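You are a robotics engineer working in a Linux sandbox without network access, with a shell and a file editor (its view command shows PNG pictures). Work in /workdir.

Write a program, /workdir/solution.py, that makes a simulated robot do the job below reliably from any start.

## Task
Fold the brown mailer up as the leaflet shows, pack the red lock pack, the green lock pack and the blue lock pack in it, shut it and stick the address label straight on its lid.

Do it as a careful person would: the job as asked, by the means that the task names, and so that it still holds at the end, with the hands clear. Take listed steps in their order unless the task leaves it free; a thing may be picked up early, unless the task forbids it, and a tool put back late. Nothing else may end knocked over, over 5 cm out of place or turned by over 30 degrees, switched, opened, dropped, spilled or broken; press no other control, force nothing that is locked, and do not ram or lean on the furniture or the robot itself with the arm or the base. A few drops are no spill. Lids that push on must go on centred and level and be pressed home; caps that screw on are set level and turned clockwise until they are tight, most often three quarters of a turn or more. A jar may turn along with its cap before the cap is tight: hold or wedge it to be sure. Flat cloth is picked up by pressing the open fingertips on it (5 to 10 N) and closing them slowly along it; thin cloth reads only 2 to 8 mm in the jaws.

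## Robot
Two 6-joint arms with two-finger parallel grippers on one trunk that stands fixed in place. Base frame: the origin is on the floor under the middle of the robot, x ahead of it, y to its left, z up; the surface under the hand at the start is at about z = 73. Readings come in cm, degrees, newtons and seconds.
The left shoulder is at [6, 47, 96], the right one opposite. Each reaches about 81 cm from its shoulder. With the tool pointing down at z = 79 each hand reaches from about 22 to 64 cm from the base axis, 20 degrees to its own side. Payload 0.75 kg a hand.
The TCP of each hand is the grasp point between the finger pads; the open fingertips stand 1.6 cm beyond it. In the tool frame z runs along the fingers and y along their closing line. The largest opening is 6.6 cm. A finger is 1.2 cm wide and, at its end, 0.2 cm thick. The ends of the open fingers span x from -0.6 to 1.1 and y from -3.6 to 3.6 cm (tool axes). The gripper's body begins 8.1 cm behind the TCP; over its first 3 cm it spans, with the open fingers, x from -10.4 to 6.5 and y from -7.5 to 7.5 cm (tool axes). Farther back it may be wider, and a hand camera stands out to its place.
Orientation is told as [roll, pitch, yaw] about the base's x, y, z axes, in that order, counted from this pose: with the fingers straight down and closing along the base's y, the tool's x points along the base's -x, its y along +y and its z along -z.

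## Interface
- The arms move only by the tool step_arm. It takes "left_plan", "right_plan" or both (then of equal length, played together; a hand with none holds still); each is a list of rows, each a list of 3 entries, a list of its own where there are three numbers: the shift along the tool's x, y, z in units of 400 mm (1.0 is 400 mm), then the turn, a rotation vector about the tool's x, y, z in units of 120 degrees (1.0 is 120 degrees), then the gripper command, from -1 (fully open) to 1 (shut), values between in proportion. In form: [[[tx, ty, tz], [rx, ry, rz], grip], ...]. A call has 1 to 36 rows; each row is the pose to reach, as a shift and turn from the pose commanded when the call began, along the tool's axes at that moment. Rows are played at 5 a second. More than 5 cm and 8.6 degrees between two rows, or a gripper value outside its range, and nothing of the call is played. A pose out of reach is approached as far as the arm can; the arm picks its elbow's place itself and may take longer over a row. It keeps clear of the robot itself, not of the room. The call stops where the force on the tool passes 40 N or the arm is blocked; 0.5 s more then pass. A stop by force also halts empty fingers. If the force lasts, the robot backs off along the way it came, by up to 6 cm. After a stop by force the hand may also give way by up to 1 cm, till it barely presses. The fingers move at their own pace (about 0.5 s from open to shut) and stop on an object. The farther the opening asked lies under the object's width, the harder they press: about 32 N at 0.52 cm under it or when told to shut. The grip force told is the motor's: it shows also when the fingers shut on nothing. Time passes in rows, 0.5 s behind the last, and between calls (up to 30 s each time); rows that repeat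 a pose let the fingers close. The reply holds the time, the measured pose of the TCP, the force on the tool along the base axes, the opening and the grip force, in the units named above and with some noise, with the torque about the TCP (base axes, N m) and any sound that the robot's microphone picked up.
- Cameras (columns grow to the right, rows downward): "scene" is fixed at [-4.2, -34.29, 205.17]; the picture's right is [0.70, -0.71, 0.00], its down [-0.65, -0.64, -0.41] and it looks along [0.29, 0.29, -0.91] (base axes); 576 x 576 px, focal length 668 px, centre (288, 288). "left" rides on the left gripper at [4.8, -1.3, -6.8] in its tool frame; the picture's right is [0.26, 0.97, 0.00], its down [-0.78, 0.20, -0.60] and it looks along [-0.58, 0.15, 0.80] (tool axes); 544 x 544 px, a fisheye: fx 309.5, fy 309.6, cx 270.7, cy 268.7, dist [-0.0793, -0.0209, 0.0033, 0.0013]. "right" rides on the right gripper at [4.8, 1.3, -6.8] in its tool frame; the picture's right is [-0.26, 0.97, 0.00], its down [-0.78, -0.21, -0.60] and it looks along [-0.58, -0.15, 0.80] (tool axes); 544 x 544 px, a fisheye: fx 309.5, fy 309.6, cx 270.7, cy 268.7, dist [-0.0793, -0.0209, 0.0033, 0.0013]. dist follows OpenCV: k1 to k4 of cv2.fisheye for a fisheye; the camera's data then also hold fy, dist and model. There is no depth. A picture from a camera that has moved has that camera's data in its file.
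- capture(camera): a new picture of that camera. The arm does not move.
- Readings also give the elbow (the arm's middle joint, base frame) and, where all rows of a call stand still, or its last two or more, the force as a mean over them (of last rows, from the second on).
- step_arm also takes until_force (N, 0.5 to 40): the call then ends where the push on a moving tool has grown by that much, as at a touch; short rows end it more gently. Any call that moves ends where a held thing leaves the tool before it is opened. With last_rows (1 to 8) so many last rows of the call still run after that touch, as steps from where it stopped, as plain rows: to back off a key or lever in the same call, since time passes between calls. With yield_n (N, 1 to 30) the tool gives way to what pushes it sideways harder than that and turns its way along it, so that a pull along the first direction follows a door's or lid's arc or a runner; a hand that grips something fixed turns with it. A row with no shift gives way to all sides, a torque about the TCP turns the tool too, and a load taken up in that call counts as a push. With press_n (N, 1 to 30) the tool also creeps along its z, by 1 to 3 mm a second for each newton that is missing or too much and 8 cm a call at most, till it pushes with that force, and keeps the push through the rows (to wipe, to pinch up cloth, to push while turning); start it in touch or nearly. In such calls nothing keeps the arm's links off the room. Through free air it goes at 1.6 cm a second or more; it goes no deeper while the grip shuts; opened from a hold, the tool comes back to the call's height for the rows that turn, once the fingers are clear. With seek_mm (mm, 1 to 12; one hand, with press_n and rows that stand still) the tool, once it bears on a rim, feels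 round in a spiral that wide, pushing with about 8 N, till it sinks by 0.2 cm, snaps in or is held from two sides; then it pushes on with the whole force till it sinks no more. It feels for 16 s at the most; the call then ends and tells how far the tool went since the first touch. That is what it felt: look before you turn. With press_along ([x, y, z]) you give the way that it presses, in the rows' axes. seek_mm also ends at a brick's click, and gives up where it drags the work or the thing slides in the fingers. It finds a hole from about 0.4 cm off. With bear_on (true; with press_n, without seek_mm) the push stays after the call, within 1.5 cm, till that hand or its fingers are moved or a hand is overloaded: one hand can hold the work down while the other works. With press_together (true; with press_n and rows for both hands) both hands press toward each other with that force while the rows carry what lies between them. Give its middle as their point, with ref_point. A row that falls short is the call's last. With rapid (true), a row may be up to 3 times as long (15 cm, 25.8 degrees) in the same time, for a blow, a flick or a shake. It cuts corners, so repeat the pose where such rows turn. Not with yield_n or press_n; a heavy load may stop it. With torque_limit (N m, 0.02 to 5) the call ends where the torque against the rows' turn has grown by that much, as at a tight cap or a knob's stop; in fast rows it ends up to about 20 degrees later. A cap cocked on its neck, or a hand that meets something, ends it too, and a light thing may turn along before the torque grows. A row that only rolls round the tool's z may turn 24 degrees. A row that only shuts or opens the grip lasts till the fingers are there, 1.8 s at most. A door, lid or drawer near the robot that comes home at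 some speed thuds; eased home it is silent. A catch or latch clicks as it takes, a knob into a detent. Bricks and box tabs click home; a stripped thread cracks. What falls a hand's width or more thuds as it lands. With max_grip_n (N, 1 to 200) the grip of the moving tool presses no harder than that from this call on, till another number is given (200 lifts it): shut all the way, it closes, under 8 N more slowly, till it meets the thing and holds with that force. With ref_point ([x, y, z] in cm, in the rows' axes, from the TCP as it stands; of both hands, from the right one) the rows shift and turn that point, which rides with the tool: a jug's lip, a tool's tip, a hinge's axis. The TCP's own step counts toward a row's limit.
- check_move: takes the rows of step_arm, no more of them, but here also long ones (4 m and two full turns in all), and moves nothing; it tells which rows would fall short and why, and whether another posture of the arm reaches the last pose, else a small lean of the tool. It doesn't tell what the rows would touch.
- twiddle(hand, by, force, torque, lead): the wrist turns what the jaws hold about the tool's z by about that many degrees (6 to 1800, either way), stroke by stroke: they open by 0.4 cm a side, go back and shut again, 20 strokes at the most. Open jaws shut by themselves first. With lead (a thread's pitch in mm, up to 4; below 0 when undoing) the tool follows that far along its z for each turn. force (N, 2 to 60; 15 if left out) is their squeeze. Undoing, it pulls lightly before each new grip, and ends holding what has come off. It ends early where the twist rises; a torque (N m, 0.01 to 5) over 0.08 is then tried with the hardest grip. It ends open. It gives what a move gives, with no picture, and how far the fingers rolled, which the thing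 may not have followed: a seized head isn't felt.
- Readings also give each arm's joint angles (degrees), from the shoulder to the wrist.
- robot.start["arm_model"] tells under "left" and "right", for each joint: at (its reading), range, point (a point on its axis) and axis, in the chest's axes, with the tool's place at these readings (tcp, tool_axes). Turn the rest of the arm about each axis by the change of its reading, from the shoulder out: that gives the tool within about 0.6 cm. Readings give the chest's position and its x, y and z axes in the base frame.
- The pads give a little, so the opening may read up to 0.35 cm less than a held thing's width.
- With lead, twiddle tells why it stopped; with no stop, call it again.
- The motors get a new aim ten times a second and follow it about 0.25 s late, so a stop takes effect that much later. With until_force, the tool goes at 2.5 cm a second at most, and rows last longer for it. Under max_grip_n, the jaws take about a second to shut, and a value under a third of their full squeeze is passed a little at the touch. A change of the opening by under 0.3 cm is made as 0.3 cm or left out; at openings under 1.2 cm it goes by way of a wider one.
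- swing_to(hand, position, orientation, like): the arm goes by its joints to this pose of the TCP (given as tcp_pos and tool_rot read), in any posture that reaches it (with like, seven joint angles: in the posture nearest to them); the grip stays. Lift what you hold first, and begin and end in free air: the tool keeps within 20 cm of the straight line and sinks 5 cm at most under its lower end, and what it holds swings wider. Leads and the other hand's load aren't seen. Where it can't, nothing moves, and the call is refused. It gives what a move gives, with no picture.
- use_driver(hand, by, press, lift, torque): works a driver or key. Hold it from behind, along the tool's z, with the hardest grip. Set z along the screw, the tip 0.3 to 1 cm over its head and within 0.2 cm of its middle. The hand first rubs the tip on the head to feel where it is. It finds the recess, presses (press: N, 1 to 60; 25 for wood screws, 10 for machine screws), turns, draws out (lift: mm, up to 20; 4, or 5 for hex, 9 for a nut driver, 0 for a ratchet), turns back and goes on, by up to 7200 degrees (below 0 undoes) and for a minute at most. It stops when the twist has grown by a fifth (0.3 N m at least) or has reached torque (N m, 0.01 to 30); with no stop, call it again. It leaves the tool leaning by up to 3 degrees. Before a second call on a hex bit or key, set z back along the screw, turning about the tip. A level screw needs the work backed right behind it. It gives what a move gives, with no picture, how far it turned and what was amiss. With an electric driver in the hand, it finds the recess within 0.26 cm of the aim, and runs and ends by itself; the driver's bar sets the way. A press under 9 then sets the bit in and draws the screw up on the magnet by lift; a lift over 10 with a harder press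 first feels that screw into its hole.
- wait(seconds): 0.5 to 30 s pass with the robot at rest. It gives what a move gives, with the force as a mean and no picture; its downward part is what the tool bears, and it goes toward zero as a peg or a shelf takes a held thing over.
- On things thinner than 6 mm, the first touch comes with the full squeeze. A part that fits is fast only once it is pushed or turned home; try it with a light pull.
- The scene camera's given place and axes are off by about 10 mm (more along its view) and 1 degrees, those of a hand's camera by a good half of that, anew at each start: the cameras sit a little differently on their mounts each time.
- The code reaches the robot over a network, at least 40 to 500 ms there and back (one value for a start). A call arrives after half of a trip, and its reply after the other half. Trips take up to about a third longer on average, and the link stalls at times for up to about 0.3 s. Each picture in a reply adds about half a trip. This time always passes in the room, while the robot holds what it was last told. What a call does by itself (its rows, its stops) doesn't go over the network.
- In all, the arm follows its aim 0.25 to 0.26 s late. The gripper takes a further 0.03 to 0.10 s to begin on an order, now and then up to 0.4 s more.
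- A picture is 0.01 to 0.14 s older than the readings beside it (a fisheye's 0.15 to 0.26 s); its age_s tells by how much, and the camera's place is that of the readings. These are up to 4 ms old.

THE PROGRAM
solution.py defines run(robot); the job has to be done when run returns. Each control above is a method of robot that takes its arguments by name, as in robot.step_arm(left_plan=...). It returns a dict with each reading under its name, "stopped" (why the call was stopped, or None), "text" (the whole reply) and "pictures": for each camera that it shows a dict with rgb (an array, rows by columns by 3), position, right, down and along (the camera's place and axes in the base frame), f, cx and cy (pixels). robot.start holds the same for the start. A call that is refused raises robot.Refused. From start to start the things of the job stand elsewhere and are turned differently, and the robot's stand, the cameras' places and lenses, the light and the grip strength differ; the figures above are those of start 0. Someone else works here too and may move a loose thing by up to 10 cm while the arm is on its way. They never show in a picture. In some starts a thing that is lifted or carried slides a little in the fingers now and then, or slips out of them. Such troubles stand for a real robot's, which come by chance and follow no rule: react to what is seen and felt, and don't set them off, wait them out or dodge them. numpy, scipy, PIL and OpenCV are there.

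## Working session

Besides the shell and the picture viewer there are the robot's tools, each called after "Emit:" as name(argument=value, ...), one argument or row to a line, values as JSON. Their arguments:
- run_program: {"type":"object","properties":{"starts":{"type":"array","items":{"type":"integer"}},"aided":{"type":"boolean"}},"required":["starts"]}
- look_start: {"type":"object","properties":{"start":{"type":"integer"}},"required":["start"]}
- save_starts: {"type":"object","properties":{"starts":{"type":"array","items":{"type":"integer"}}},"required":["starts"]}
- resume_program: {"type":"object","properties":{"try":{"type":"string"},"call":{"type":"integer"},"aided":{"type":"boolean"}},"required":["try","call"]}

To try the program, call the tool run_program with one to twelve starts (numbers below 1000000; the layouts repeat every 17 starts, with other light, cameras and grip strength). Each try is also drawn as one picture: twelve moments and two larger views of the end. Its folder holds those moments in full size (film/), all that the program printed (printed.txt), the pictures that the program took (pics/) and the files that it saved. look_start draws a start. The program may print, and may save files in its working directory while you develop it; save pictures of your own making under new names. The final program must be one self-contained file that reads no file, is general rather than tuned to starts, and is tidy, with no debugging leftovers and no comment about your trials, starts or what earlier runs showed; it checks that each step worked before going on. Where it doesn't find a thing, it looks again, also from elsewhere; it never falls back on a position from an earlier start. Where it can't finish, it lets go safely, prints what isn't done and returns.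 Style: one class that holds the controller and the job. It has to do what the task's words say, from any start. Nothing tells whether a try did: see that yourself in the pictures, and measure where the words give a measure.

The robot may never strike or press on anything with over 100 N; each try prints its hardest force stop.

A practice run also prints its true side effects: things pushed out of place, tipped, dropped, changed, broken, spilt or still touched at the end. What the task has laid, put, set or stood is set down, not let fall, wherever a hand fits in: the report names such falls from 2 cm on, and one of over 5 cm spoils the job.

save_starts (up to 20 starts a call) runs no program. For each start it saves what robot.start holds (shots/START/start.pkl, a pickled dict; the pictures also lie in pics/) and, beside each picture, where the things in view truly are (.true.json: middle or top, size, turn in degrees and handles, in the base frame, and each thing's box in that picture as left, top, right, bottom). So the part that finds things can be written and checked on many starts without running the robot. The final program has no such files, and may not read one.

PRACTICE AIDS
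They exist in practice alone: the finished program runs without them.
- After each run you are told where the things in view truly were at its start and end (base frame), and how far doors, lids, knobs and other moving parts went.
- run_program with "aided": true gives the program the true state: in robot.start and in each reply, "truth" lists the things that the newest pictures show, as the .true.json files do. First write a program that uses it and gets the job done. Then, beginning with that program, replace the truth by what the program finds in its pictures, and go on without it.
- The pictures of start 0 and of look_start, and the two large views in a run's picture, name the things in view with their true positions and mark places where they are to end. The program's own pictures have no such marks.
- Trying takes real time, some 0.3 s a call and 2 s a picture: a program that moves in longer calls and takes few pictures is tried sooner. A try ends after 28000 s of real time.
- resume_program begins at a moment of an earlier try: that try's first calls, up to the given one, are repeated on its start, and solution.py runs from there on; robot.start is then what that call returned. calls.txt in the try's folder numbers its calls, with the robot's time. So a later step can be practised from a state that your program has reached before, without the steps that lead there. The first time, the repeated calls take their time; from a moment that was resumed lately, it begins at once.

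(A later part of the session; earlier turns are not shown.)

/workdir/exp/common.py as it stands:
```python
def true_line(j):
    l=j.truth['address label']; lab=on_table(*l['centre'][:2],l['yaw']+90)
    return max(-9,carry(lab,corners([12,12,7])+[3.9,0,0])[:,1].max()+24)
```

```bash
cd /workdir && ls . src exp lib tmp && wc -l src/*.py && cat mk.sh o.sh
```

```text
.:
__pycache__
exp
lib
mk.sh
o.sh
pics
runs
shots
solution.py
src
start0
states
tmp

exp:
common.py
e1.py
e10.py
e11.py
e12.py
e13.py
e14.py
e15.py
e16.py
e17.py
e18.py
e19.py
e2.py
e20.py
e21.py
e22.py
e23.py
e24.py
e25.py
e26.py
e3.py
e4.py
e5.py
e6.py
e7.py
e8.py
e9.py

lib:
__pycache__
base.py
cam.py
chk.py
dev.py
ed.py
fit0.py
job.py
view.py

src:
00_head.py
10_motion.py
20_vision.py
25_things.py
30_hands.py
40_packs.py
50_fold.py

tmp:
a.png
b.png
c3.pkl
cal1.py
col.py
ed1.py
fr.py
gr.py
hands.png
id.py
ims.npy
k.py
l1.py
lay.py
leaf.png
mos.npy
mos.py
ov.py
p1.py
p2.py
p3.py
p4.py
p5.py
p6.py
p7.py
p8.py
p9.py
scenes0.png
scenes1.png
scenes2.png
t1.py
t2.py
t3.py
top.py
  136 src/00_head.py
  225 src/10_motion.py
  307 src/20_vision.py
   66 src/25_things.py
   86 src/30_hands.py
  116 src/40_packs.py
  185 src/50_fold.py
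 1121 total
#!/bin/bash
# mk.sh exp.py : build a practice solution from src/ and an experiment script
cd /workdir; cat src/[0-8]*.py > lib/job.py
if [ -n "$1" ]; then { cat lib/job.py; echo; echo "import sys; sys.path.insert(0,'/workdir/lib')"; echo "from dev import launch, say, short"; cat exp/common.py "$1"; echo "def run(robot): launch(MailerJob,globals(),robot,script)"; } > solution.py; python3 -m py_compile solution.py; fi
#!/bin/bash
d=$(ls -d /workdir/runs/* | tail -1); cat $d/out.txt; tail -n 8 $d/printed.txt
```

```bash
cd /workdir && cat src/00_head.py src/10_motion.py
```

```text
"""Fold the brown mailer, pack the three lock packs, shut it and label it.

Lengths are in cm and angles in degrees. A pose is a 4 x 4 matrix. The box frame lies
on the table under the middle of the mailer's base, with X toward the lid and Y to the
left. Hand poses in it are written for either hand alike, with Y toward that hand's side.
"""
import cv2
import numpy as np
from scipy.ndimage import gaussian_filter, map_coordinates
from scipy.optimize import least_squares
from scipy.spatial import ConvexHull
from scipy.spatial.transform import Rotation

SIDE = {'left': 1, 'right': -1}
OTHER = {'left': 'right', 'right': 'left'}
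TABLE = 73.0
CARD = 0.3
OPEN = 6.6
PACK = np.array([7.2, 4.8, 2.0])
COLOURS = ('red', 'green', 'blue')
JOINTS = [0, 1, 3, 4, 5, 6]
PLAY = np.array([0.14, 0.76, 0.48, 0.15, 0.2, 0.13])  # how far friction lets each joint trail
STIFFNESS = np.array([130, 500, 500, 140, 140, 60])  # of each joint, in N cm a degree
DOWN = np.diag([-1.0, 1.0, -1.0])
UP = np.array([0.0, 0.0, 1.0])


def turn(vector):
    return Rotation.from_rotvec(np.array(vector, float), degrees=True).as_matrix()


def turn_of(rotation):
    return Rotation.from_matrix(rotation).as_rotvec(degrees=True)


def tool_axes(angles):
    return Rotation.from_euler('xyz', angles, degrees=True).as_matrix() @ DOWN


def frame(rotation=None, origin=(0, 0, 0)):
    pose = np.eye(4)
    if rotation is not None:
        pose[:3, :3] = rotation
    pose[:3, 3] = origin
    return pose


def on_table(x, y, yaw):
    return frame(turn([0, 0, yaw]), [x, y, TABLE])


FLOOR = on_table(0, 0, 0)


def heading(pose):
    return np.degrees(np.arctan2(pose[1, 0], pose[0, 0]))


def inverse(pose):
    return frame(pose[:3, :3].T, -pose[:3, :3].T @ pose[:3, 3])


def carry(pose, points):
    return np.asarray(points, float) @ pose[:3, :3].T + pose[:3, 3]


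def unit(vectors):
    vectors = np.asarray(vectors, float)
    return vectors / (np.linalg.norm(vectors, axis=-1, keepdims=True) + 1e-12)


def between(a, b, share):
    swing = turn(share * turn_of(a[:3, :3].T @ b[:3, :3]))
    return frame(a[:3, :3] @ swing, a[:3, 3] + share * (b[:3, 3] - a[:3, 3]))


def apart(a, b):
    """Distance and angle between two poses."""
    return np.linalg.norm(a[:3, 3] - b[:3, 3]), np.linalg.norm(turn_of(a[:3, :3].T @ b[:3, :3]))


def sin(angle):
    return np.sin(np.radians(angle))


def cos(angle):
    return np.cos(np.radians(angle))


def corners(size):
    """The corners of a block that stands on the origin."""
    return np.array([[x, y, z] for x in (-0.5, 0.5) for y in (-0.5, 0.5) for z in (0, 1)]) * size


def outside(outline, points):
    """How far each point lies outside the convex hull of an outline in the plane (below 0: inside)."""
    sides = ConvexHull(outline[:, :2]).equations
    return (points[..., :2] @ sides[:, :2].T + sides[:, 2]).max(-1)


def blank_panels():
    """The flat blank. Each panel: parent, crease's distance, outward direction, outline."""
    def both(half):
        return half + [(x, -y) for x, y in half[::-1]]

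    ear = [(6.3, 9), (6.3, 14.2), (6.6, 14.45), (10.55, 14.45), (11.95, 12.1), (12.1, 9)]
    wing = [(12.5, 8.2), (13.1, 10), (14.2, 11.35), (15.6, 12.45), (17.5, 13.6), (21.1, 13.6), (23.05, 8.2)]
    inner = [(-5.7, 16.3), (-5.5, 22.55), (-4.3, 22.55), (-4.1, 22.85), (-2.2, 22.85), (-1.9, 22.55)]
    inner += [(-x, y) for x, y in inner[::-1]]
    panels = {
        'base': (None, 0, (0, 0), both([(-5.9, 9.33), (5.9, 9.33)])),
        'front': ('base', 5.9, (-1, 0), both([(-11.0, 0.01), (-12.2, 1.3), (-12.2, 9), (-5.9, 9)])),
        'back': ('base', 5.9, (1, 0), both([(5.9, 9), (12.2, 9)])),
        'lid': ('back', 12.2, (1, 0), both([(12.2, 8.2), (23.7, 8.2)])),
        'tuck': ('lid', 23.7, (1, 0), both([(23.7, 7.75), (27.4, 7.75), (28.8, 7.2), (29.35, 5.8)])),
    }
    for side, s in SIDE.items():
        for name, parent, crease, outline in (
                ('front ear', 'front', 9.0, [(-x, y) for x, y in ear]),
                ('back ear', 'back', 9.0, ear),
                ('wing', 'lid', 8.2, wing),
                ('outer', 'base', 9.33, [(-6.05, 9.33), (-6.05, 15.64), (6.05, 15.64), (6.05, 9.33)]),
                ('top', f'{side} outer', 15.64, [(-6.05, 15.64), (-5.7, 16.3), (5.7, 16.3), (6.05, 15.64)]),
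                ('inner', f'{side} top', 16.3, inner)):
            panels[f'{side} {name}'] = (parent, crease, (0, s), [(x, s * y) for x, y in outline])
    return panels


PANELS = blank_panels()
NAMES = list(PANELS)


class Failed(Exception):
    """A step could not be done."""


class MailerJob:
    """Drives the two arms through the job and watches the work with the hand cameras."""

    def __init__(self, robot):
        self.robot = robot
        self.now = robot.start
        self.chain, self.mount, self.sent, self.aim, self.width = {}, {}, {}, {}, {}
        self.offset = {hand: np.zeros(6) for hand in SIDE}  # true joint angles less the read ones
        self.sag = {hand: 0.2 * np.eye(6)[1] for hand in SIDE}  # where the joints rest beside their command
        self.slack = {hand: np.zeros(6) for hand in SIDE}  # the side of its play each joint is driven on
        self.force = {hand: np.zeros(3) for hand in SIDE}  # what each fingertip is meant to push with
        self.bend = {hand: np.zeros(6) for hand in SIDE}  # how far that force bends the joints
        self.mount_error = {hand: frame() for hand in SIDE}
        self.grey = {}
        self.box = on_table(28, 0, 0)
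        self.fold = dict.fromkeys(NAMES, 0.0)
        self.line = 0.0  # the y on which the mailer is worked on
        self.packs = {}
        self.prepare_blank()
        for hand in SIDE:
            self.chain[hand] = self.read_chain(robot.start['arm_model'][hand])
            self.mount[hand] = inverse(self.read_pose(hand)) @ self.camera_pose(robot.start['pictures'][hand])
            self.width[hand] = OPEN
            self.sent[hand] = self.read_pose(hand)
            self.aim[hand] = self.joints(hand)

    # ------------------------------------------------------------------ arms

    def read_chain(self, model):
        axes = unit(np.array(model['axis'])[JOINTS])
        chest = np.array(self.now['chest position'])
        tool = Rotation.from_matrix(np.array(model['tool_axes']).T).as_matrix()
        return dict(zero=np.array(model['at'])[JOINTS], limits=np.array(model['range'])[JOINTS],
                    points=np.array(model['point'])[JOINTS] + chest, axes=axes,
                    cross=np.array([np.cross(np.eye(3), axis) for axis in axes]),
                    tool=frame(tool, np.array(model['tcp']) + chest))

    def forward(self, hand, joints, jacobian=False):
        chain = self.chain[hand]
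        rotation, origin, points, axes = np.eye(3), np.zeros(3), [], []
        for point, axis, cross, angle in zip(chain['points'], chain['axes'], chain['cross'], joints - chain['zero']):
            points.append(rotation @ point + origin)
            axes.append(rotation @ axis)
            step = np.eye(3) + sin(angle) * cross + (1 - cos(angle)) * cross @ cross
            origin = origin + rotation @ (point - step @ point)
            rotation = rotation @ step
        pose = frame(rotation, origin) @ chain['tool']
        if not jacobian:
            return pose
        return pose, np.vstack([np.cross(axes, pose[:3, 3] - np.array(points)).T, np.transpose(axes)])

    def solve(self, hand, goal, joints=None):
        """Joint angles for a tool pose, as near to it as the arm gets with its elbow and wrist bent the usual way."""
        limits = self.chain[hand]['limits']
        low = np.maximum(limits[:, 0] + 2, [-180, -180, 12, -160, 12, -180]) + self.offset[hand]
        high = np.minimum(limits[:, 1] - 1.5, [180, 180, 180, 160, 180, 180]) + self.offset[hand]
        if joints is None:
            joints = np.array([45, 25, 85, 0, 70, 45.0])
            twist = (inverse(self.forward(hand, joints)) @ goal)[:2, :2]
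            spin = np.degrees(np.arctan2(twist[1, 0] - twist[0, 1], np.trace(twist)))
            joints[5] += spin * np.sign(self.chain[hand]['axes'][5] @ self.chain[hand]['tool'][:3, 2])
            tries = [self.solve(hand, goal, np.clip(joints + [0, 0, 0, 0, 0, lap], low, high))
                     for lap in (0, -360, 360) if abs(joints[5] + lap) < 260]
            return min(tries, key=lambda joints: np.dot(apart(self.forward(hand, joints), goal), [5, 1]))
        weight = np.array([1, 1, 1, 12, 12, 12])
        for _ in range(40):
            pose, jacobian = self.forward(hand, joints, True)
            miss = np.r_[goal[:3, 3] - pose[:3, 3], np.radians(turn_of(goal[:3, :3] @ pose[:3, :3].T))] * weight
            jacobian = jacobian * weight[:, None]
            pull = jacobian.T @ miss
            jacobian[:, ((joints <= low) & (pull < 0)) | ((joints >= high) & (pull > 0))] = 0
            step = np.degrees(np.linalg.solve(jacobian.T @ jacobian + 0.3 * np.eye(6), jacobian.T @ miss))
            joints = np.clip(joints + step * min(1, 15 / (np.abs(step).max() + 1e-9)), low, high)
            if np.abs(step).max() < 0.01:
                break
        return joints

    def route(self, hand, way):
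        """The waypoints, with more between them where a wide turn has to follow the wrist's own joints."""
        last, joints, route = (self.aimed(hand), self.width[hand]), self.aim[hand] + self.offset[hand], []
        for pose, width, force in way:
            goal = self.solve(hand, pose)
            count = int(np.abs(goal - joints)[3:].max() / 21) + 1
            for share in np.arange(1, count) / count:
                turned = self.forward(hand, joints + share * (goal - joints))[:3, :3]
                route.append((frame(turned, between(last[0], pose, share)[:3, 3]), last[1] + share * (width - last[1]), force))
            route.append((pose, width, force))
            last, joints = (pose, width), goal
        return route

    def read_pose(self, hand):
        return frame(tool_axes(self.now[hand + '_tool_rot']), self.now[hand + '_tcp_pos'])

    def joints(self, hand, pose=None):
        """The joint angles as read, refined by the finer reading of the tool's pose."""
        goal = self.read_pose(hand) if pose is None else pose
        joints = np.array(self.now[hand + '_joint angles'])[JOINTS]
        weight = np.array([1, 1, 1, 20, 20, 20])
        for _ in range(4):
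            pose, jacobian = self.forward(hand, joints, True)
            miss = np.r_[goal[:3, 3] - pose[:3, 3], np.radians(turn_of(goal[:3, :3] @ pose[:3, :3].T))] * weight
            jacobian = jacobian * weight[:, None]
            joints = joints + np.degrees(np.linalg.solve(jacobian.T @ jacobian + np.eye(6), jacobian.T @ miss))
        return joints

    def tool(self, hand):
        """Where the tool truly is."""
        return self.forward(hand, self.joints(hand) + self.offset[hand])

    def aimed(self, hand):
        """Where the tool was last meant to be."""
        return self.forward(hand, self.aim[hand] + self.offset[hand])

    def move(self, left=None, right=None, pace=3.0, touching=False, rest=0, **options):
        """Take the hands through their waypoints, each (pose, opening, force); False if that was cut short.

        In free air the way starts from the measured pose, and what is missed at its end
        corrects the estimate of the sag.
        """
        ways = {hand: way if isinstance(way, list) else [way]
                for hand, way in (('left', left), ('right', right)) if way is not None}
        if not touching:
            self.restart(ways)
            ways = {hand: self.route(hand, way) for hand, way in ways.items()}
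        last = {hand: (self.aimed(hand), self.width[hand], self.force[hand]) for hand in ways}
        rows = []
        for index in range(max(map(len, ways.values()))):
            goal = {hand: way[min(index, len(way) - 1)] for hand, way in ways.items()}
            gaps = np.array([[*apart(last[hand][0], goal[hand][0]), np.linalg.norm(goal[hand][2] - last[hand][2])]
                             for hand in ways])
            count = max(1, int(np.ceil((gaps / [pace, min(7.0, 6 * pace), 4.0]).max() - 0.02)))
            for share in np.arange(1, count + 1) / count:
                rows.append({})
                for hand in ways:
                    width, force = (a + share * (b - a) for a, b in zip(last[hand][1:], goal[hand][1:]))
                    rows[-1][hand] = self.lead(hand, between(last[hand][0], goal[hand][0], share), force), width
            last = goal
        done = self.play(rows + rows[-1:] * rest, **options)
        if not done:
            self.restart(ways)
        elif not touching:
            for hand in ways:
                miss = np.clip(self.joints(hand) - self.aim[hand], -1, 1)
                self.sag[hand] = np.clip(self.sag[hand] + 0.25 * miss * np.abs(self.slack[hand]), -2, 2)
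        return done

    def restart(self, hands):
        for hand in hands:
            self.aim[hand], self.force[hand], self.bend[hand] = self.joints(hand), np.zeros(3), np.zeros(6)

    def lead(self, hand, pose, force):
        """The command that brings the tool from its last aim to this true pose, pushing with this force.

        The joints are led by what the force bends them and by their friction's play.
        """
        joints = self.solve(hand, pose, self.aim[hand] + self.offset[hand]) - self.offset[hand]
        bend = self.forward(hand, joints, True)[1].T @ np.r_[force, np.cross(1.6 * pose[:3, 2], force)] / STIFFNESS
        step = joints + bend - self.aim[hand] - self.bend[hand]
        self.slack[hand] = np.clip(self.slack[hand] + step / 0.1, -1, 1)
        self.aim[hand], self.force[hand], self.bend[hand] = joints, force, bend
        lever = np.linalg.norm((pose[:3, 3] - 12 * pose[:3, 2] - self.chain[hand]['points'][1])[:2]) / 50
        shoulder = np.eye(6)[1] * (lever - 0.8)  # the shoulder sags and sticks more, the farther the arm reaches
        return self.forward(hand, joints + bend - self.sag[hand] - shoulder + (PLAY + 0.55 * shoulder) * self.slack[hand])

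    def play(self, rows, **options):
        """Send rows of {hand: (command, opening)}, split to the limits of step_arm."""
        last, steps = {hand: self.sent[hand] for hand in rows[0]}, []
        for row in rows:
            gaps = np.array([apart(last[hand], row[hand][0]) for hand in row])
            count = max(1, int(np.ceil((gaps / [4.8, 8.4]).max())))
            steps += [{hand: (between(last[hand], pose, (k + 1) / count), width) for hand, (pose, width) in row.items()}
                      for k in range(count)]
            last = {hand: row[hand][0] for hand in row}
        for first in range(0, len(steps), 36):
            part, plans = steps[first:first + 36], {}
            for hand in last:
                shifts = [(inverse(self.sent[hand]) @ row[hand][0], row[hand][1]) for row in part]
                plans[hand + '_plan'] = [[(shift[:3, 3] / 40).tolist(), (turn_of(shift[:3, :3]) / 120).tolist(),
                                          float(np.clip(1 - 2 * width / OPEN, -1, 1))] for shift, width in shifts]
            self.now = self.robot.step_arm(**plans, **options)
            short = [hand for hand in last if self.now['stopped'] or f'{hand} hand out of reach' in self.now['text']]
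            for hand in last:
                self.sent[hand] = self.read_pose(hand) if hand in short else part[-1][hand][0]
                self.width[hand] = part[-1][hand][1]
            if short:
                return False
        return True

    def go(self, left=None, right=None, within=0.25, **options):
        """Move through free air, then take up what the hands still miss."""
        ways = {hand: way if isinstance(way, list) else [way]
                for hand, way in (('left', left), ('right', right)) if way is not None}
        done = self.move(**ways, **options)
        for _ in range(2):
            off = {hand: way[-1] for hand, way in ways.items() if apart(self.tool(hand), self.aimed(hand))[0] > within}
            if done and off:
                done = self.move(**off)
        return done

    def grip(self, hand, width, **options):
        self.play([{hand: (self.sent[hand], width)}] * 3, **options)

    def tip(self, hand, point, angles, width=0.0, finger=0, place=None, force=(0, 0, 0)):
        """The waypoint that puts a fingertip on a point of the box frame (Y toward this hand's side).

        The angles are the wrist's lean toward its own side, its lean ahead and its spin. Finger -1
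        is the one on the hand's own side at no spin, 1 the other, 0 the middle between them.
        """
        s = -SIDE[hand]
        rotation = Rotation.from_euler('XYZ', np.multiply(angles, [s, 1, s]), degrees=True).as_matrix() @ DOWN
        end = [0.25, s * finger * (width / 2 + 0.1), 1.6]
        pose = frame(rotation, np.array(point, float) * [1, -s, 1] - rotation @ end)
        place = self.box if place is None else place
        return place @ pose, width, place[:3, :3] @ np.multiply(force, [1, -s, 1])

    def tip_at(self, hand, finger=0):
        """Where that fingertip is, in the same terms."""
        s = -SIDE[hand]
        end = [0.25, s * finger * (self.now[hand + '_width'] / 2 + 0.1), 1.6]
        return carry(inverse(self.box) @ self.tool(hand), end) * [1, -s, 1]

    def shifted(self, hand, shift, width=None, force=(0, 0, 0)):
        """The waypoint that lies this far, in base axes, from the last aim."""
        return frame(None, shift) @ self.aimed(hand), self.width[hand] if width is None else width, np.array(force, float)
```

```bash
cd /workdir && cat src/30_hands.py src/50_fold.py
```

```text
    # ------------------------------------------------------------------ common moves

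    def home(self, hand):
        """Beside and above the mailer, with all of it in the hand camera's view."""
        return self.tip(hand, [2, 18, 20], [25, 0, 80], OPEN, place=on_table(max(31, self.box[0, 3]), self.line, 0))

    def park(self, *hands):
        self.move(**{hand: self.home(hand) for hand in hands or SIDE}, pace=4.0, rest=1)

    def rise(self, hand, height=4.0, width=None):
        self.move(**{hand: self.shifted(hand, height * UP, width)}, touching=True)

    def strain(self, hand, pose):
        """How far a pose lies out of the arm's easy reach or too near the platform, in cm."""
        joints = self.solve(hand, pose)
        distance, angle = apart(self.forward(hand, joints), pose)
        x, _, z = carry(pose, np.concatenate(self.hand_blocks(OPEN))).T
        cramped = np.maximum([22 - joints[2], 22 - joints[4], abs(joints[5]) - 160], 0).sum() / 10
        return distance + angle / 5 + cramped + max(0, np.minimum(20.3 - x, 86 - z).max())

    def look(self, hands=SIDE, loose=None, span=4, views=None):
        """Follow the box and its loose creases (name: how unsure) in new pictures; gives the matched edges."""
        loose = loose or {}
        for wide in (False, True, True):
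            views, box, fold = views or [self.picture(hand) for hand in hands], self.box, dict(self.fold)
            for reach, grain in [(12, 2.0)] * wide + [(span, 1.0)] * (span > 0):
                box = self.search(views, fold, box, reach, np.arange(-2, 2.1, 0.5 / grain) * reach * grain, grain)
                for name in loose:
                    fold[name] = self.scan(views, box, fold, name) if loose[name] > 9 else fold[name]
            box, fold, _, edges = self.track(views, box, fold, loose)
            if edges['good'][edges['free']].mean() > 0.55:
                self.box, self.fold = box, fold
                return edges
            say('   poor look',edges['good'][edges['free']].mean())
            if wide:
                self.park(*hands)
                views = None
        raise Failed('the mailer was lost from sight')

    def hold(self, hand, point, angles, press=16, above=5.0):
        """Press the card on the table with the shut fingertips."""
        self.move(**{hand: [self.tip(hand, [*point, z], angles) for z in (above, 1.2)]})
        self.move(**{hand: [self.tip(hand, [*point, CARD], angles, force=-force * UP) for force in (0, press)]},
                  pace=1.0, touching=True)

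    def clamp(self, hand, point=(0.5, 20), width=OPEN, press=20):
        """Press this hand's side wall on the table with both open fingertips, so that the blank cannot turn."""
        def at(tilt, height, force=0):
            return self.tip(hand, [*point, height], [10, tilt, -90], width, force=-force * UP)

        self.move(**{hand: [at(4, 6), at(4, 1.5)]})
        heights = []
        for tilt in (4, -4):
            self.move(**{hand: [at(tilt, 0.55), at(tilt, 0.55, 10)]}, pace=1.0, touching=True)
            heights.append(min(self.tip_at(hand, finger)[2] for finger in (-1, 1)))
        tilt = np.clip(np.degrees((heights[1] - heights[0]) / (width + 0.2)), -3, 3)
        self.move(**{hand: at(tilt, np.mean(heights), press)}, touching=True)
        say('   clamp',hand,np.round(heights,2),round(tilt,1),[round(self.tip_at(hand,f)[2],2) for f in (1,-1)],self.now[hand+'_contact_force'],self.now[hand+'_torque'])

    def unhold(self, hand, shift=(0, 0, 5)):
        self.move(**{hand: [self.shifted(hand, 0.3 * UP), self.shifted(hand, shift)]}, touching=True)

    def drag(self, goal, spots):
        """Slide the flat blank to a place under one fingertip of each hand."""
        start, ways = self.box, {}
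        self.move(**{hand: [self.tip(hand, [*spots[hand], z], [0, 0, 0]) for z in (6, 1.2)] for hand in SIDE})
        for hand in SIDE:
            poses = [self.tip(hand, [*spots[hand], CARD], [0, 0, 0], place=between(start, goal, share))[0]
                     for share in (0, 0, 0, 0.33, 0.67, 1)]
            along = unit(poses[-1][:3, 3] - poses[0][:3, 3])
            ways[hand] = [(pose, 0.0, force) for pose, force in zip(poses, [0 * UP, -12 * UP] + [5 * along - 12 * UP] * 4)]
        self.move(**ways, pace=1.2, touching=True)
        self.box = goal
        self.move(**{hand: [self.shifted(hand, z * UP) for z in (0.5, 6)] for hand in SIDE}, touching=True)

    def bring(self, x, spots, within=0.7):
        """Slide the mailer square in front of the robot, this far ahead."""
        goal = on_table(x, self.line, 0)
        for _ in range(4):
            if np.max(np.divide(apart(self.box, goal), [within, 3 * within])) < 1:
                return
            self.drag(goal, spots)
            self.park()
            self.look()
        raise Failed('the mailer could not be brought into place')

    # ------------------------------------------------------------------ folding

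    def spot(self, name, point, **angles):
        """Where in the box frame a point of a panel of the flat blank is, with some creases at other angles."""
        return carry(self.panel_poses(frame(), {**self.fold, **angles})[NAMES.index(name)], point)

    def catch_edge(self, hand, place, edge, length, pitch=0, spin=0, gap=0.6):
        """Close one fingertip against a free edge while the other presses on the card; whether it grips.

        In the frame of this place the flap points toward the hand's own side.
        """
        def at(roll, height, press=0.0, push=0.0):
            point = [edge[0], edge[1] + gap - OPEN / 2, height + 0.55 * abs(sin(pitch))]
            return self.tip(hand, point, [roll, pitch, spin], OPEN, place=place, force=[0, -push, -press])

        self.go(**{hand: [at(0, 5), at(0, 1.4)]})
        self.move(**{hand: [at(0, CARD), at(0, CARD, 10)]}, pace=0.7, touching=True)
        card = self.tip_at(hand, cos(spin))[2]
        self.move(**{hand: at(5, CARD, 10)}, touching=True)
        roll = np.clip(np.degrees((card - self.tip_at(hand, -cos(spin))[2] - 0.06) / (OPEN + 0.2)), -1, 4)
        self.move(**{hand: at(roll, CARD / 2, 16, 3)}, touching=True)
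        self.play([{hand: (self.sent[hand], length - 1.8)}], max_grip_n=7)
        return self.now[hand + '_width'] > length - 1.3

    def roll_up(self, hand, place, edge, length, most, pitch=0, spin=0, gap=0.6):
        """Catch a flap's edge, roll it up as far as the arm reaches and let it go."""
        caught = self.catch_edge(hand, place, edge, length, pitch, spin, gap)
        start, width, force = self.aimed(hand), self.width[hand], self.force[hand]
        pivot = carry(place, [edge[0], SIDE[hand] * (edge[1] - length - 0.2), CARD / 2])

        def at(angle):
            rotation = turn(SIDE[hand] * angle * place[:3, 0])
            return frame(rotation, pivot - rotation @ pivot) @ start

        angle = caught * next((angle for angle in range(most, 20, -3) if self.strain(hand, at(angle)) < 0.3), 20)
        if caught:
            steps = (1, 2, 3.5, 6, *np.linspace(10, angle, angle // 4))
            self.move(**{hand: [(at(step), width, force) for step in steps]}, touching=True, rest=4)
            caught = self.now[hand + '_width'] > width + 0.4
        say('   roll',angle,caught,self.now[hand + '_width'])
        self.move(**{hand: [(at(angle), OPEN, share * force) for share in (0.3, 0)]}, touching=True, max_grip_n=200)
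        self.move(**{hand: [self.shifted(hand, 3 * UP), (frame(None, 7 * UP) @ start, OPEN, np.zeros(3))]}, touching=True)
        return angle * caught

    def fork(self, angle, point, width=OPEN):
        """The left hand's waypoint with its lower fingertip on a point of the lid, the back wall being at this angle."""
        spin = np.interp(angle + self.fold['lid'], [0, 36, 150], [0, 40, 93])
        return self.tip('left', self.spot('lid', point, back=angle), [58, 0, spin], width, finger=-1)

    def open_wing(self):
        """Crease the left wing till a finger fits under it."""
        for attempt in range(6):
            peak = self.fold['left wing'] + self.roll_up('left', self.box, (19.9, 13.6), 5.4, 44, pitch=-22)
            self.fold['left wing'] = max(self.fold['left wing'], 0.5 * (peak - 13))
            self.park('left')
            self.look(loose={'left wing': 8})
            if self.fold['left wing'] > 12.5:
                return
        raise Failed('the lid could not be lifted off the table')

    def swing_back_wall(self, peak):
        """Push the back wall up to an angle with a finger behind the lid."""
        rest = self.fold['back']
        if rest < 15:
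            x = 19.3
            self.go(left=[self.fork(0, [x, 16.5, z]) for z in (5, 0.7)])
            way = [self.fork(angle, [x, y, 0.45]) for angle, y in ((0, 14.5), (0, 9.0), (3, 8.4), (8, 7.6), (16, 7))]
        else:
            x = 18.2
            self.go(left=[self.fork(rest, [x, 17, z]) for z in (2, -2.0)])
            way = [self.fork(rest, [x, 8.5, -2.0])]
        way += [self.fork(angle, [x, 7, 0]) for angle in (*np.arange(max(30, rest + 5), peak, 8), peak)]
        self.move(left=way, pace=1.2, touching=True)

    def leave_lid(self, start, rest):
        """Let the back wall swing back to its rest and draw the fingers out sideways."""
        way = [self.fork(angle, [18.5, 7, 0]) for angle in np.arange(start, rest - 15, -8)]
        self.move(left=way + [self.fork(rest - 15, [18.5, 18, 0])], pace=2.0, touching=True)
        self.fold['back'] = rest

    def bear_down(self, hand, pose, width, direction):
        """Push a wall over till the tool is at this pose, and give the crease time to set."""
        force = 8
        for _ in range(5):
            self.move(**{hand: (pose, width, force * direction)}, pace=1.0, touching=True)
            miss = self.tool(hand)[2, 3] - pose[2, 3]; say('   bear',force,miss,self.now[hand+'_contact_force'])
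            if miss < 0.12:
                break
            force = min(force + 8 * miss, 26)
        self.peek(hand)
        self.now = self.robot.wait(seconds=10)
        self.peek(hand); self.where(hand)

    def lid_pinch(self, wall, lid, width):
        """The left hand's waypoint with its far pad flat on the back of the lid."""
        place = self.box @ frame(turn([0, 90 - wall - lid, 0]), self.spot('back', [12.2, 0, CARD / 2], back=wall))
        return self.tip('left', [CARD / 2 + 0.1, 7, 6], [54, 0, 90], width, -1, place)

    def set_back_wall(self, peak=147):
        """Overbend the back wall by pressing the upright lid down on it, which leaves the lid leaning back."""
        self.swing_back_wall(88)
        self.move(left=[self.lid_pinch(92, 0, width) for width in (5, 0.3)], pace=1.0, touching=True)
        self.grip('left', 0); self.where('left'); self.peek('left')
        way = [self.lid_pinch(wall, 98 - wall, 0.3)[0] for wall in np.linspace(98, peak, 8)]
        self.move(left=[(pose, 0.0, np.zeros(3)) for pose in way[:-1]], pace=1.0, touching=True)
        self.bear_down('left', way[-1], 0.0, -UP)
        self.move(left=[(pose, 0.0, np.zeros(3)) for pose in way[:-4:-1]], pace=1.5, touching=True)
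        self.move(left=[self.lid_pinch(118, -26, 2.5), self.lid_pinch(100, -30, 5)], pace=1.5, touching=True)
        self.fold.update(back=0.6 * peak, lid=-23)
        self.move(left=[self.fork(self.fold['back'], [18.5, y, -2]) for y in (7, 18)], pace=2.0, touching=True)

    def front_hook(self, angle, reach, drop=0.0, width=2.0):
        """The right hand's waypoint with its near fingertip behind the front wall."""
        point = [3.2, 5.9 + reach * cos(angle), CARD / 2 + reach * sin(angle) - drop]
        lean = np.interp(angle, [20, 60, 150], [2, 14, 8])
        return self.tip('right', point, [lean, 17, 0], width, -1, self.box @ frame(turn([0, 0, -90])))

    def sweep_front_wall(self, peak):
        """Hook the front wall's edge and push it over."""
        rest = self.fold['front']
        drop = min(1.3, 6.3 * sin(rest) - 0.6)
        self.go(right=[self.front_hook(rest, 7.0, down, OPEN) for down in (-4, drop + 0.7 * sin(rest))])
        self.play([{'right': (self.sent['right'], 3.0)}], max_grip_n=4)
        width = self.now['right_width']; self.where('right',-1); self.where('left'); self.peek('right')
        reach = 7.1 - (OPEN - width) / 2
        way = [self.front_hook(angle, reach, drop - 0.6 * max(0, sin(angle) - sin(rest)), width) for angle in np.arange(rest + 2, 58, 5)]
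        self.move(right=[(pose, 3.0, force) for pose, _, force in way], pace=0.8, touching=True); self.where('right',-1); self.where('left'); self.peek('right')
        way = [self.front_hook(angle, 5.0, width=3.0) for angle in np.linspace(72, peak, 8)]
        self.move(right=way, pace=1.0, touching=True, rest=12, max_grip_n=200); self.where('right',-1); self.peek('right')
        way = [self.front_hook(angle, 5.0, width=3.0) for angle in np.linspace(peak, 70, 6)] + [self.front_hook(70, 5, -6, 3.0)]
        self.move(right=way, pace=1.5, touching=True)
        self.fold['front'] = 0.58 * peak

    def ear_push(self, hand, wall, angle, lift=0.0):
        """The waypoint with the shut fingertips on the outside of an ear: low at first, to spare the wall."""
        name, back = f'{hand} {wall} ear', wall == 'back'
        ahead = np.interp(angle, [-45, 0, 15, 70, 130], [-4, 12, 14, -18, -26] if back else [-6, -16, -18, -8, -8])
        lean, height, reach = (np.interp(angle, [15, 80, 130], values)
                               for values in ([42, 48, 50], [7.4, 8.6, 8.2], [13.5, 13.1, 12.9]))
        upright = np.interp(angle, [-10, 15, 80], [self.fold[wall], 97, 94])
        point = self.spot(name, [height if back else -height, SIDE[hand] * reach, -0.3], **{wall: upright, name: max(angle, -40)})
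        point[0] += np.sign(point[0]) * max(0, -40 - angle) / 14
        return self.tip(hand, point * [1, SIDE[hand], 1] + lift * np.array([0, 1, 1]), [lean, ahead, 0])

    def sweep_ear(self, hand, wall, peak=145):
        """Push an ear in, past its place."""
        name = f'{hand} {wall} ear'
        start = self.fold[name] - 25
        self.move(**{hand: [self.ear_push(hand, wall, start, lift) for lift in (5, 0)]})
        self.move(**{hand: [self.ear_push(hand, wall, angle) for angle in np.linspace(start + 16, peak, 13)]},
                  pace=1.2, touching=True, rest=8); self.peek(OTHER[hand],hand)
        self.move(**{hand: [self.ear_push(hand, wall, angle, lift) for angle, lift in ((100, 0), (70, 0.5), (60, 6))]},
                  touching=True)
        self.fold[name] = 0.56 * peak

    def claw(self, hand, y, z, lean, width):
        """The waypoint with the inner fingertip here in the side wall's cross-section."""
        return self.tip(hand, [-0.8, y, z], [lean, -4, 180 - 1.5 * lean], width, -1)

    def open_side(self, hand):
        """Crease a side's inner wall till a finger fits under its edge."""
        name = f'{hand} inner'
        for attempt in range(6):
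            peak = self.fold[name] + self.roll_up(hand, self.box, (-0.8, 22.55), 6.25, 44, pitch=-6, spin=180, gap=0.45)
            self.fold[name] = max(self.fold[name], 0.5 * (peak - 13))
            self.park(hand)
            self.look(loose={name: 8})
            if self.fold[name] > 12.5:
                return
        raise Failed(f'the {hand} side wall could not be lifted off the table')

    def raise_side(self, hand):
        """Lift a side wall and lay its inner half over the ears."""
        rest = self.fold[f'{hand} inner']

        def arc(angle, reach, drop):
            return self.claw(hand, 16.3 + reach * cos(angle), CARD / 2 + reach * sin(angle) - drop, 14, 0)

        drop = min(1.3, 6.25 * sin(rest) - 0.6)
        self.go(**{hand: [arc(rest, 7.6, down) for down in (-4, drop + 1.3 * sin(rest))]})
        self.move(**{hand: [arc(angle, 5.7, drop - 0.3 * sin(angle)) for angle in np.arange(rest, 50, 6)]}, pace=0.8, touching=True)
        self.where(hand,-1); self.peek(hand)
        for point in ((17.3, 5.6, 14, 0), (13.5, 7.8, 14, 1), (8.6, 8.0, 10, 4)):
            self.move(**{hand: self.claw(hand, *point)}, pace=1.0, touching=True); self.where(hand,-1); self.peek(hand)
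```

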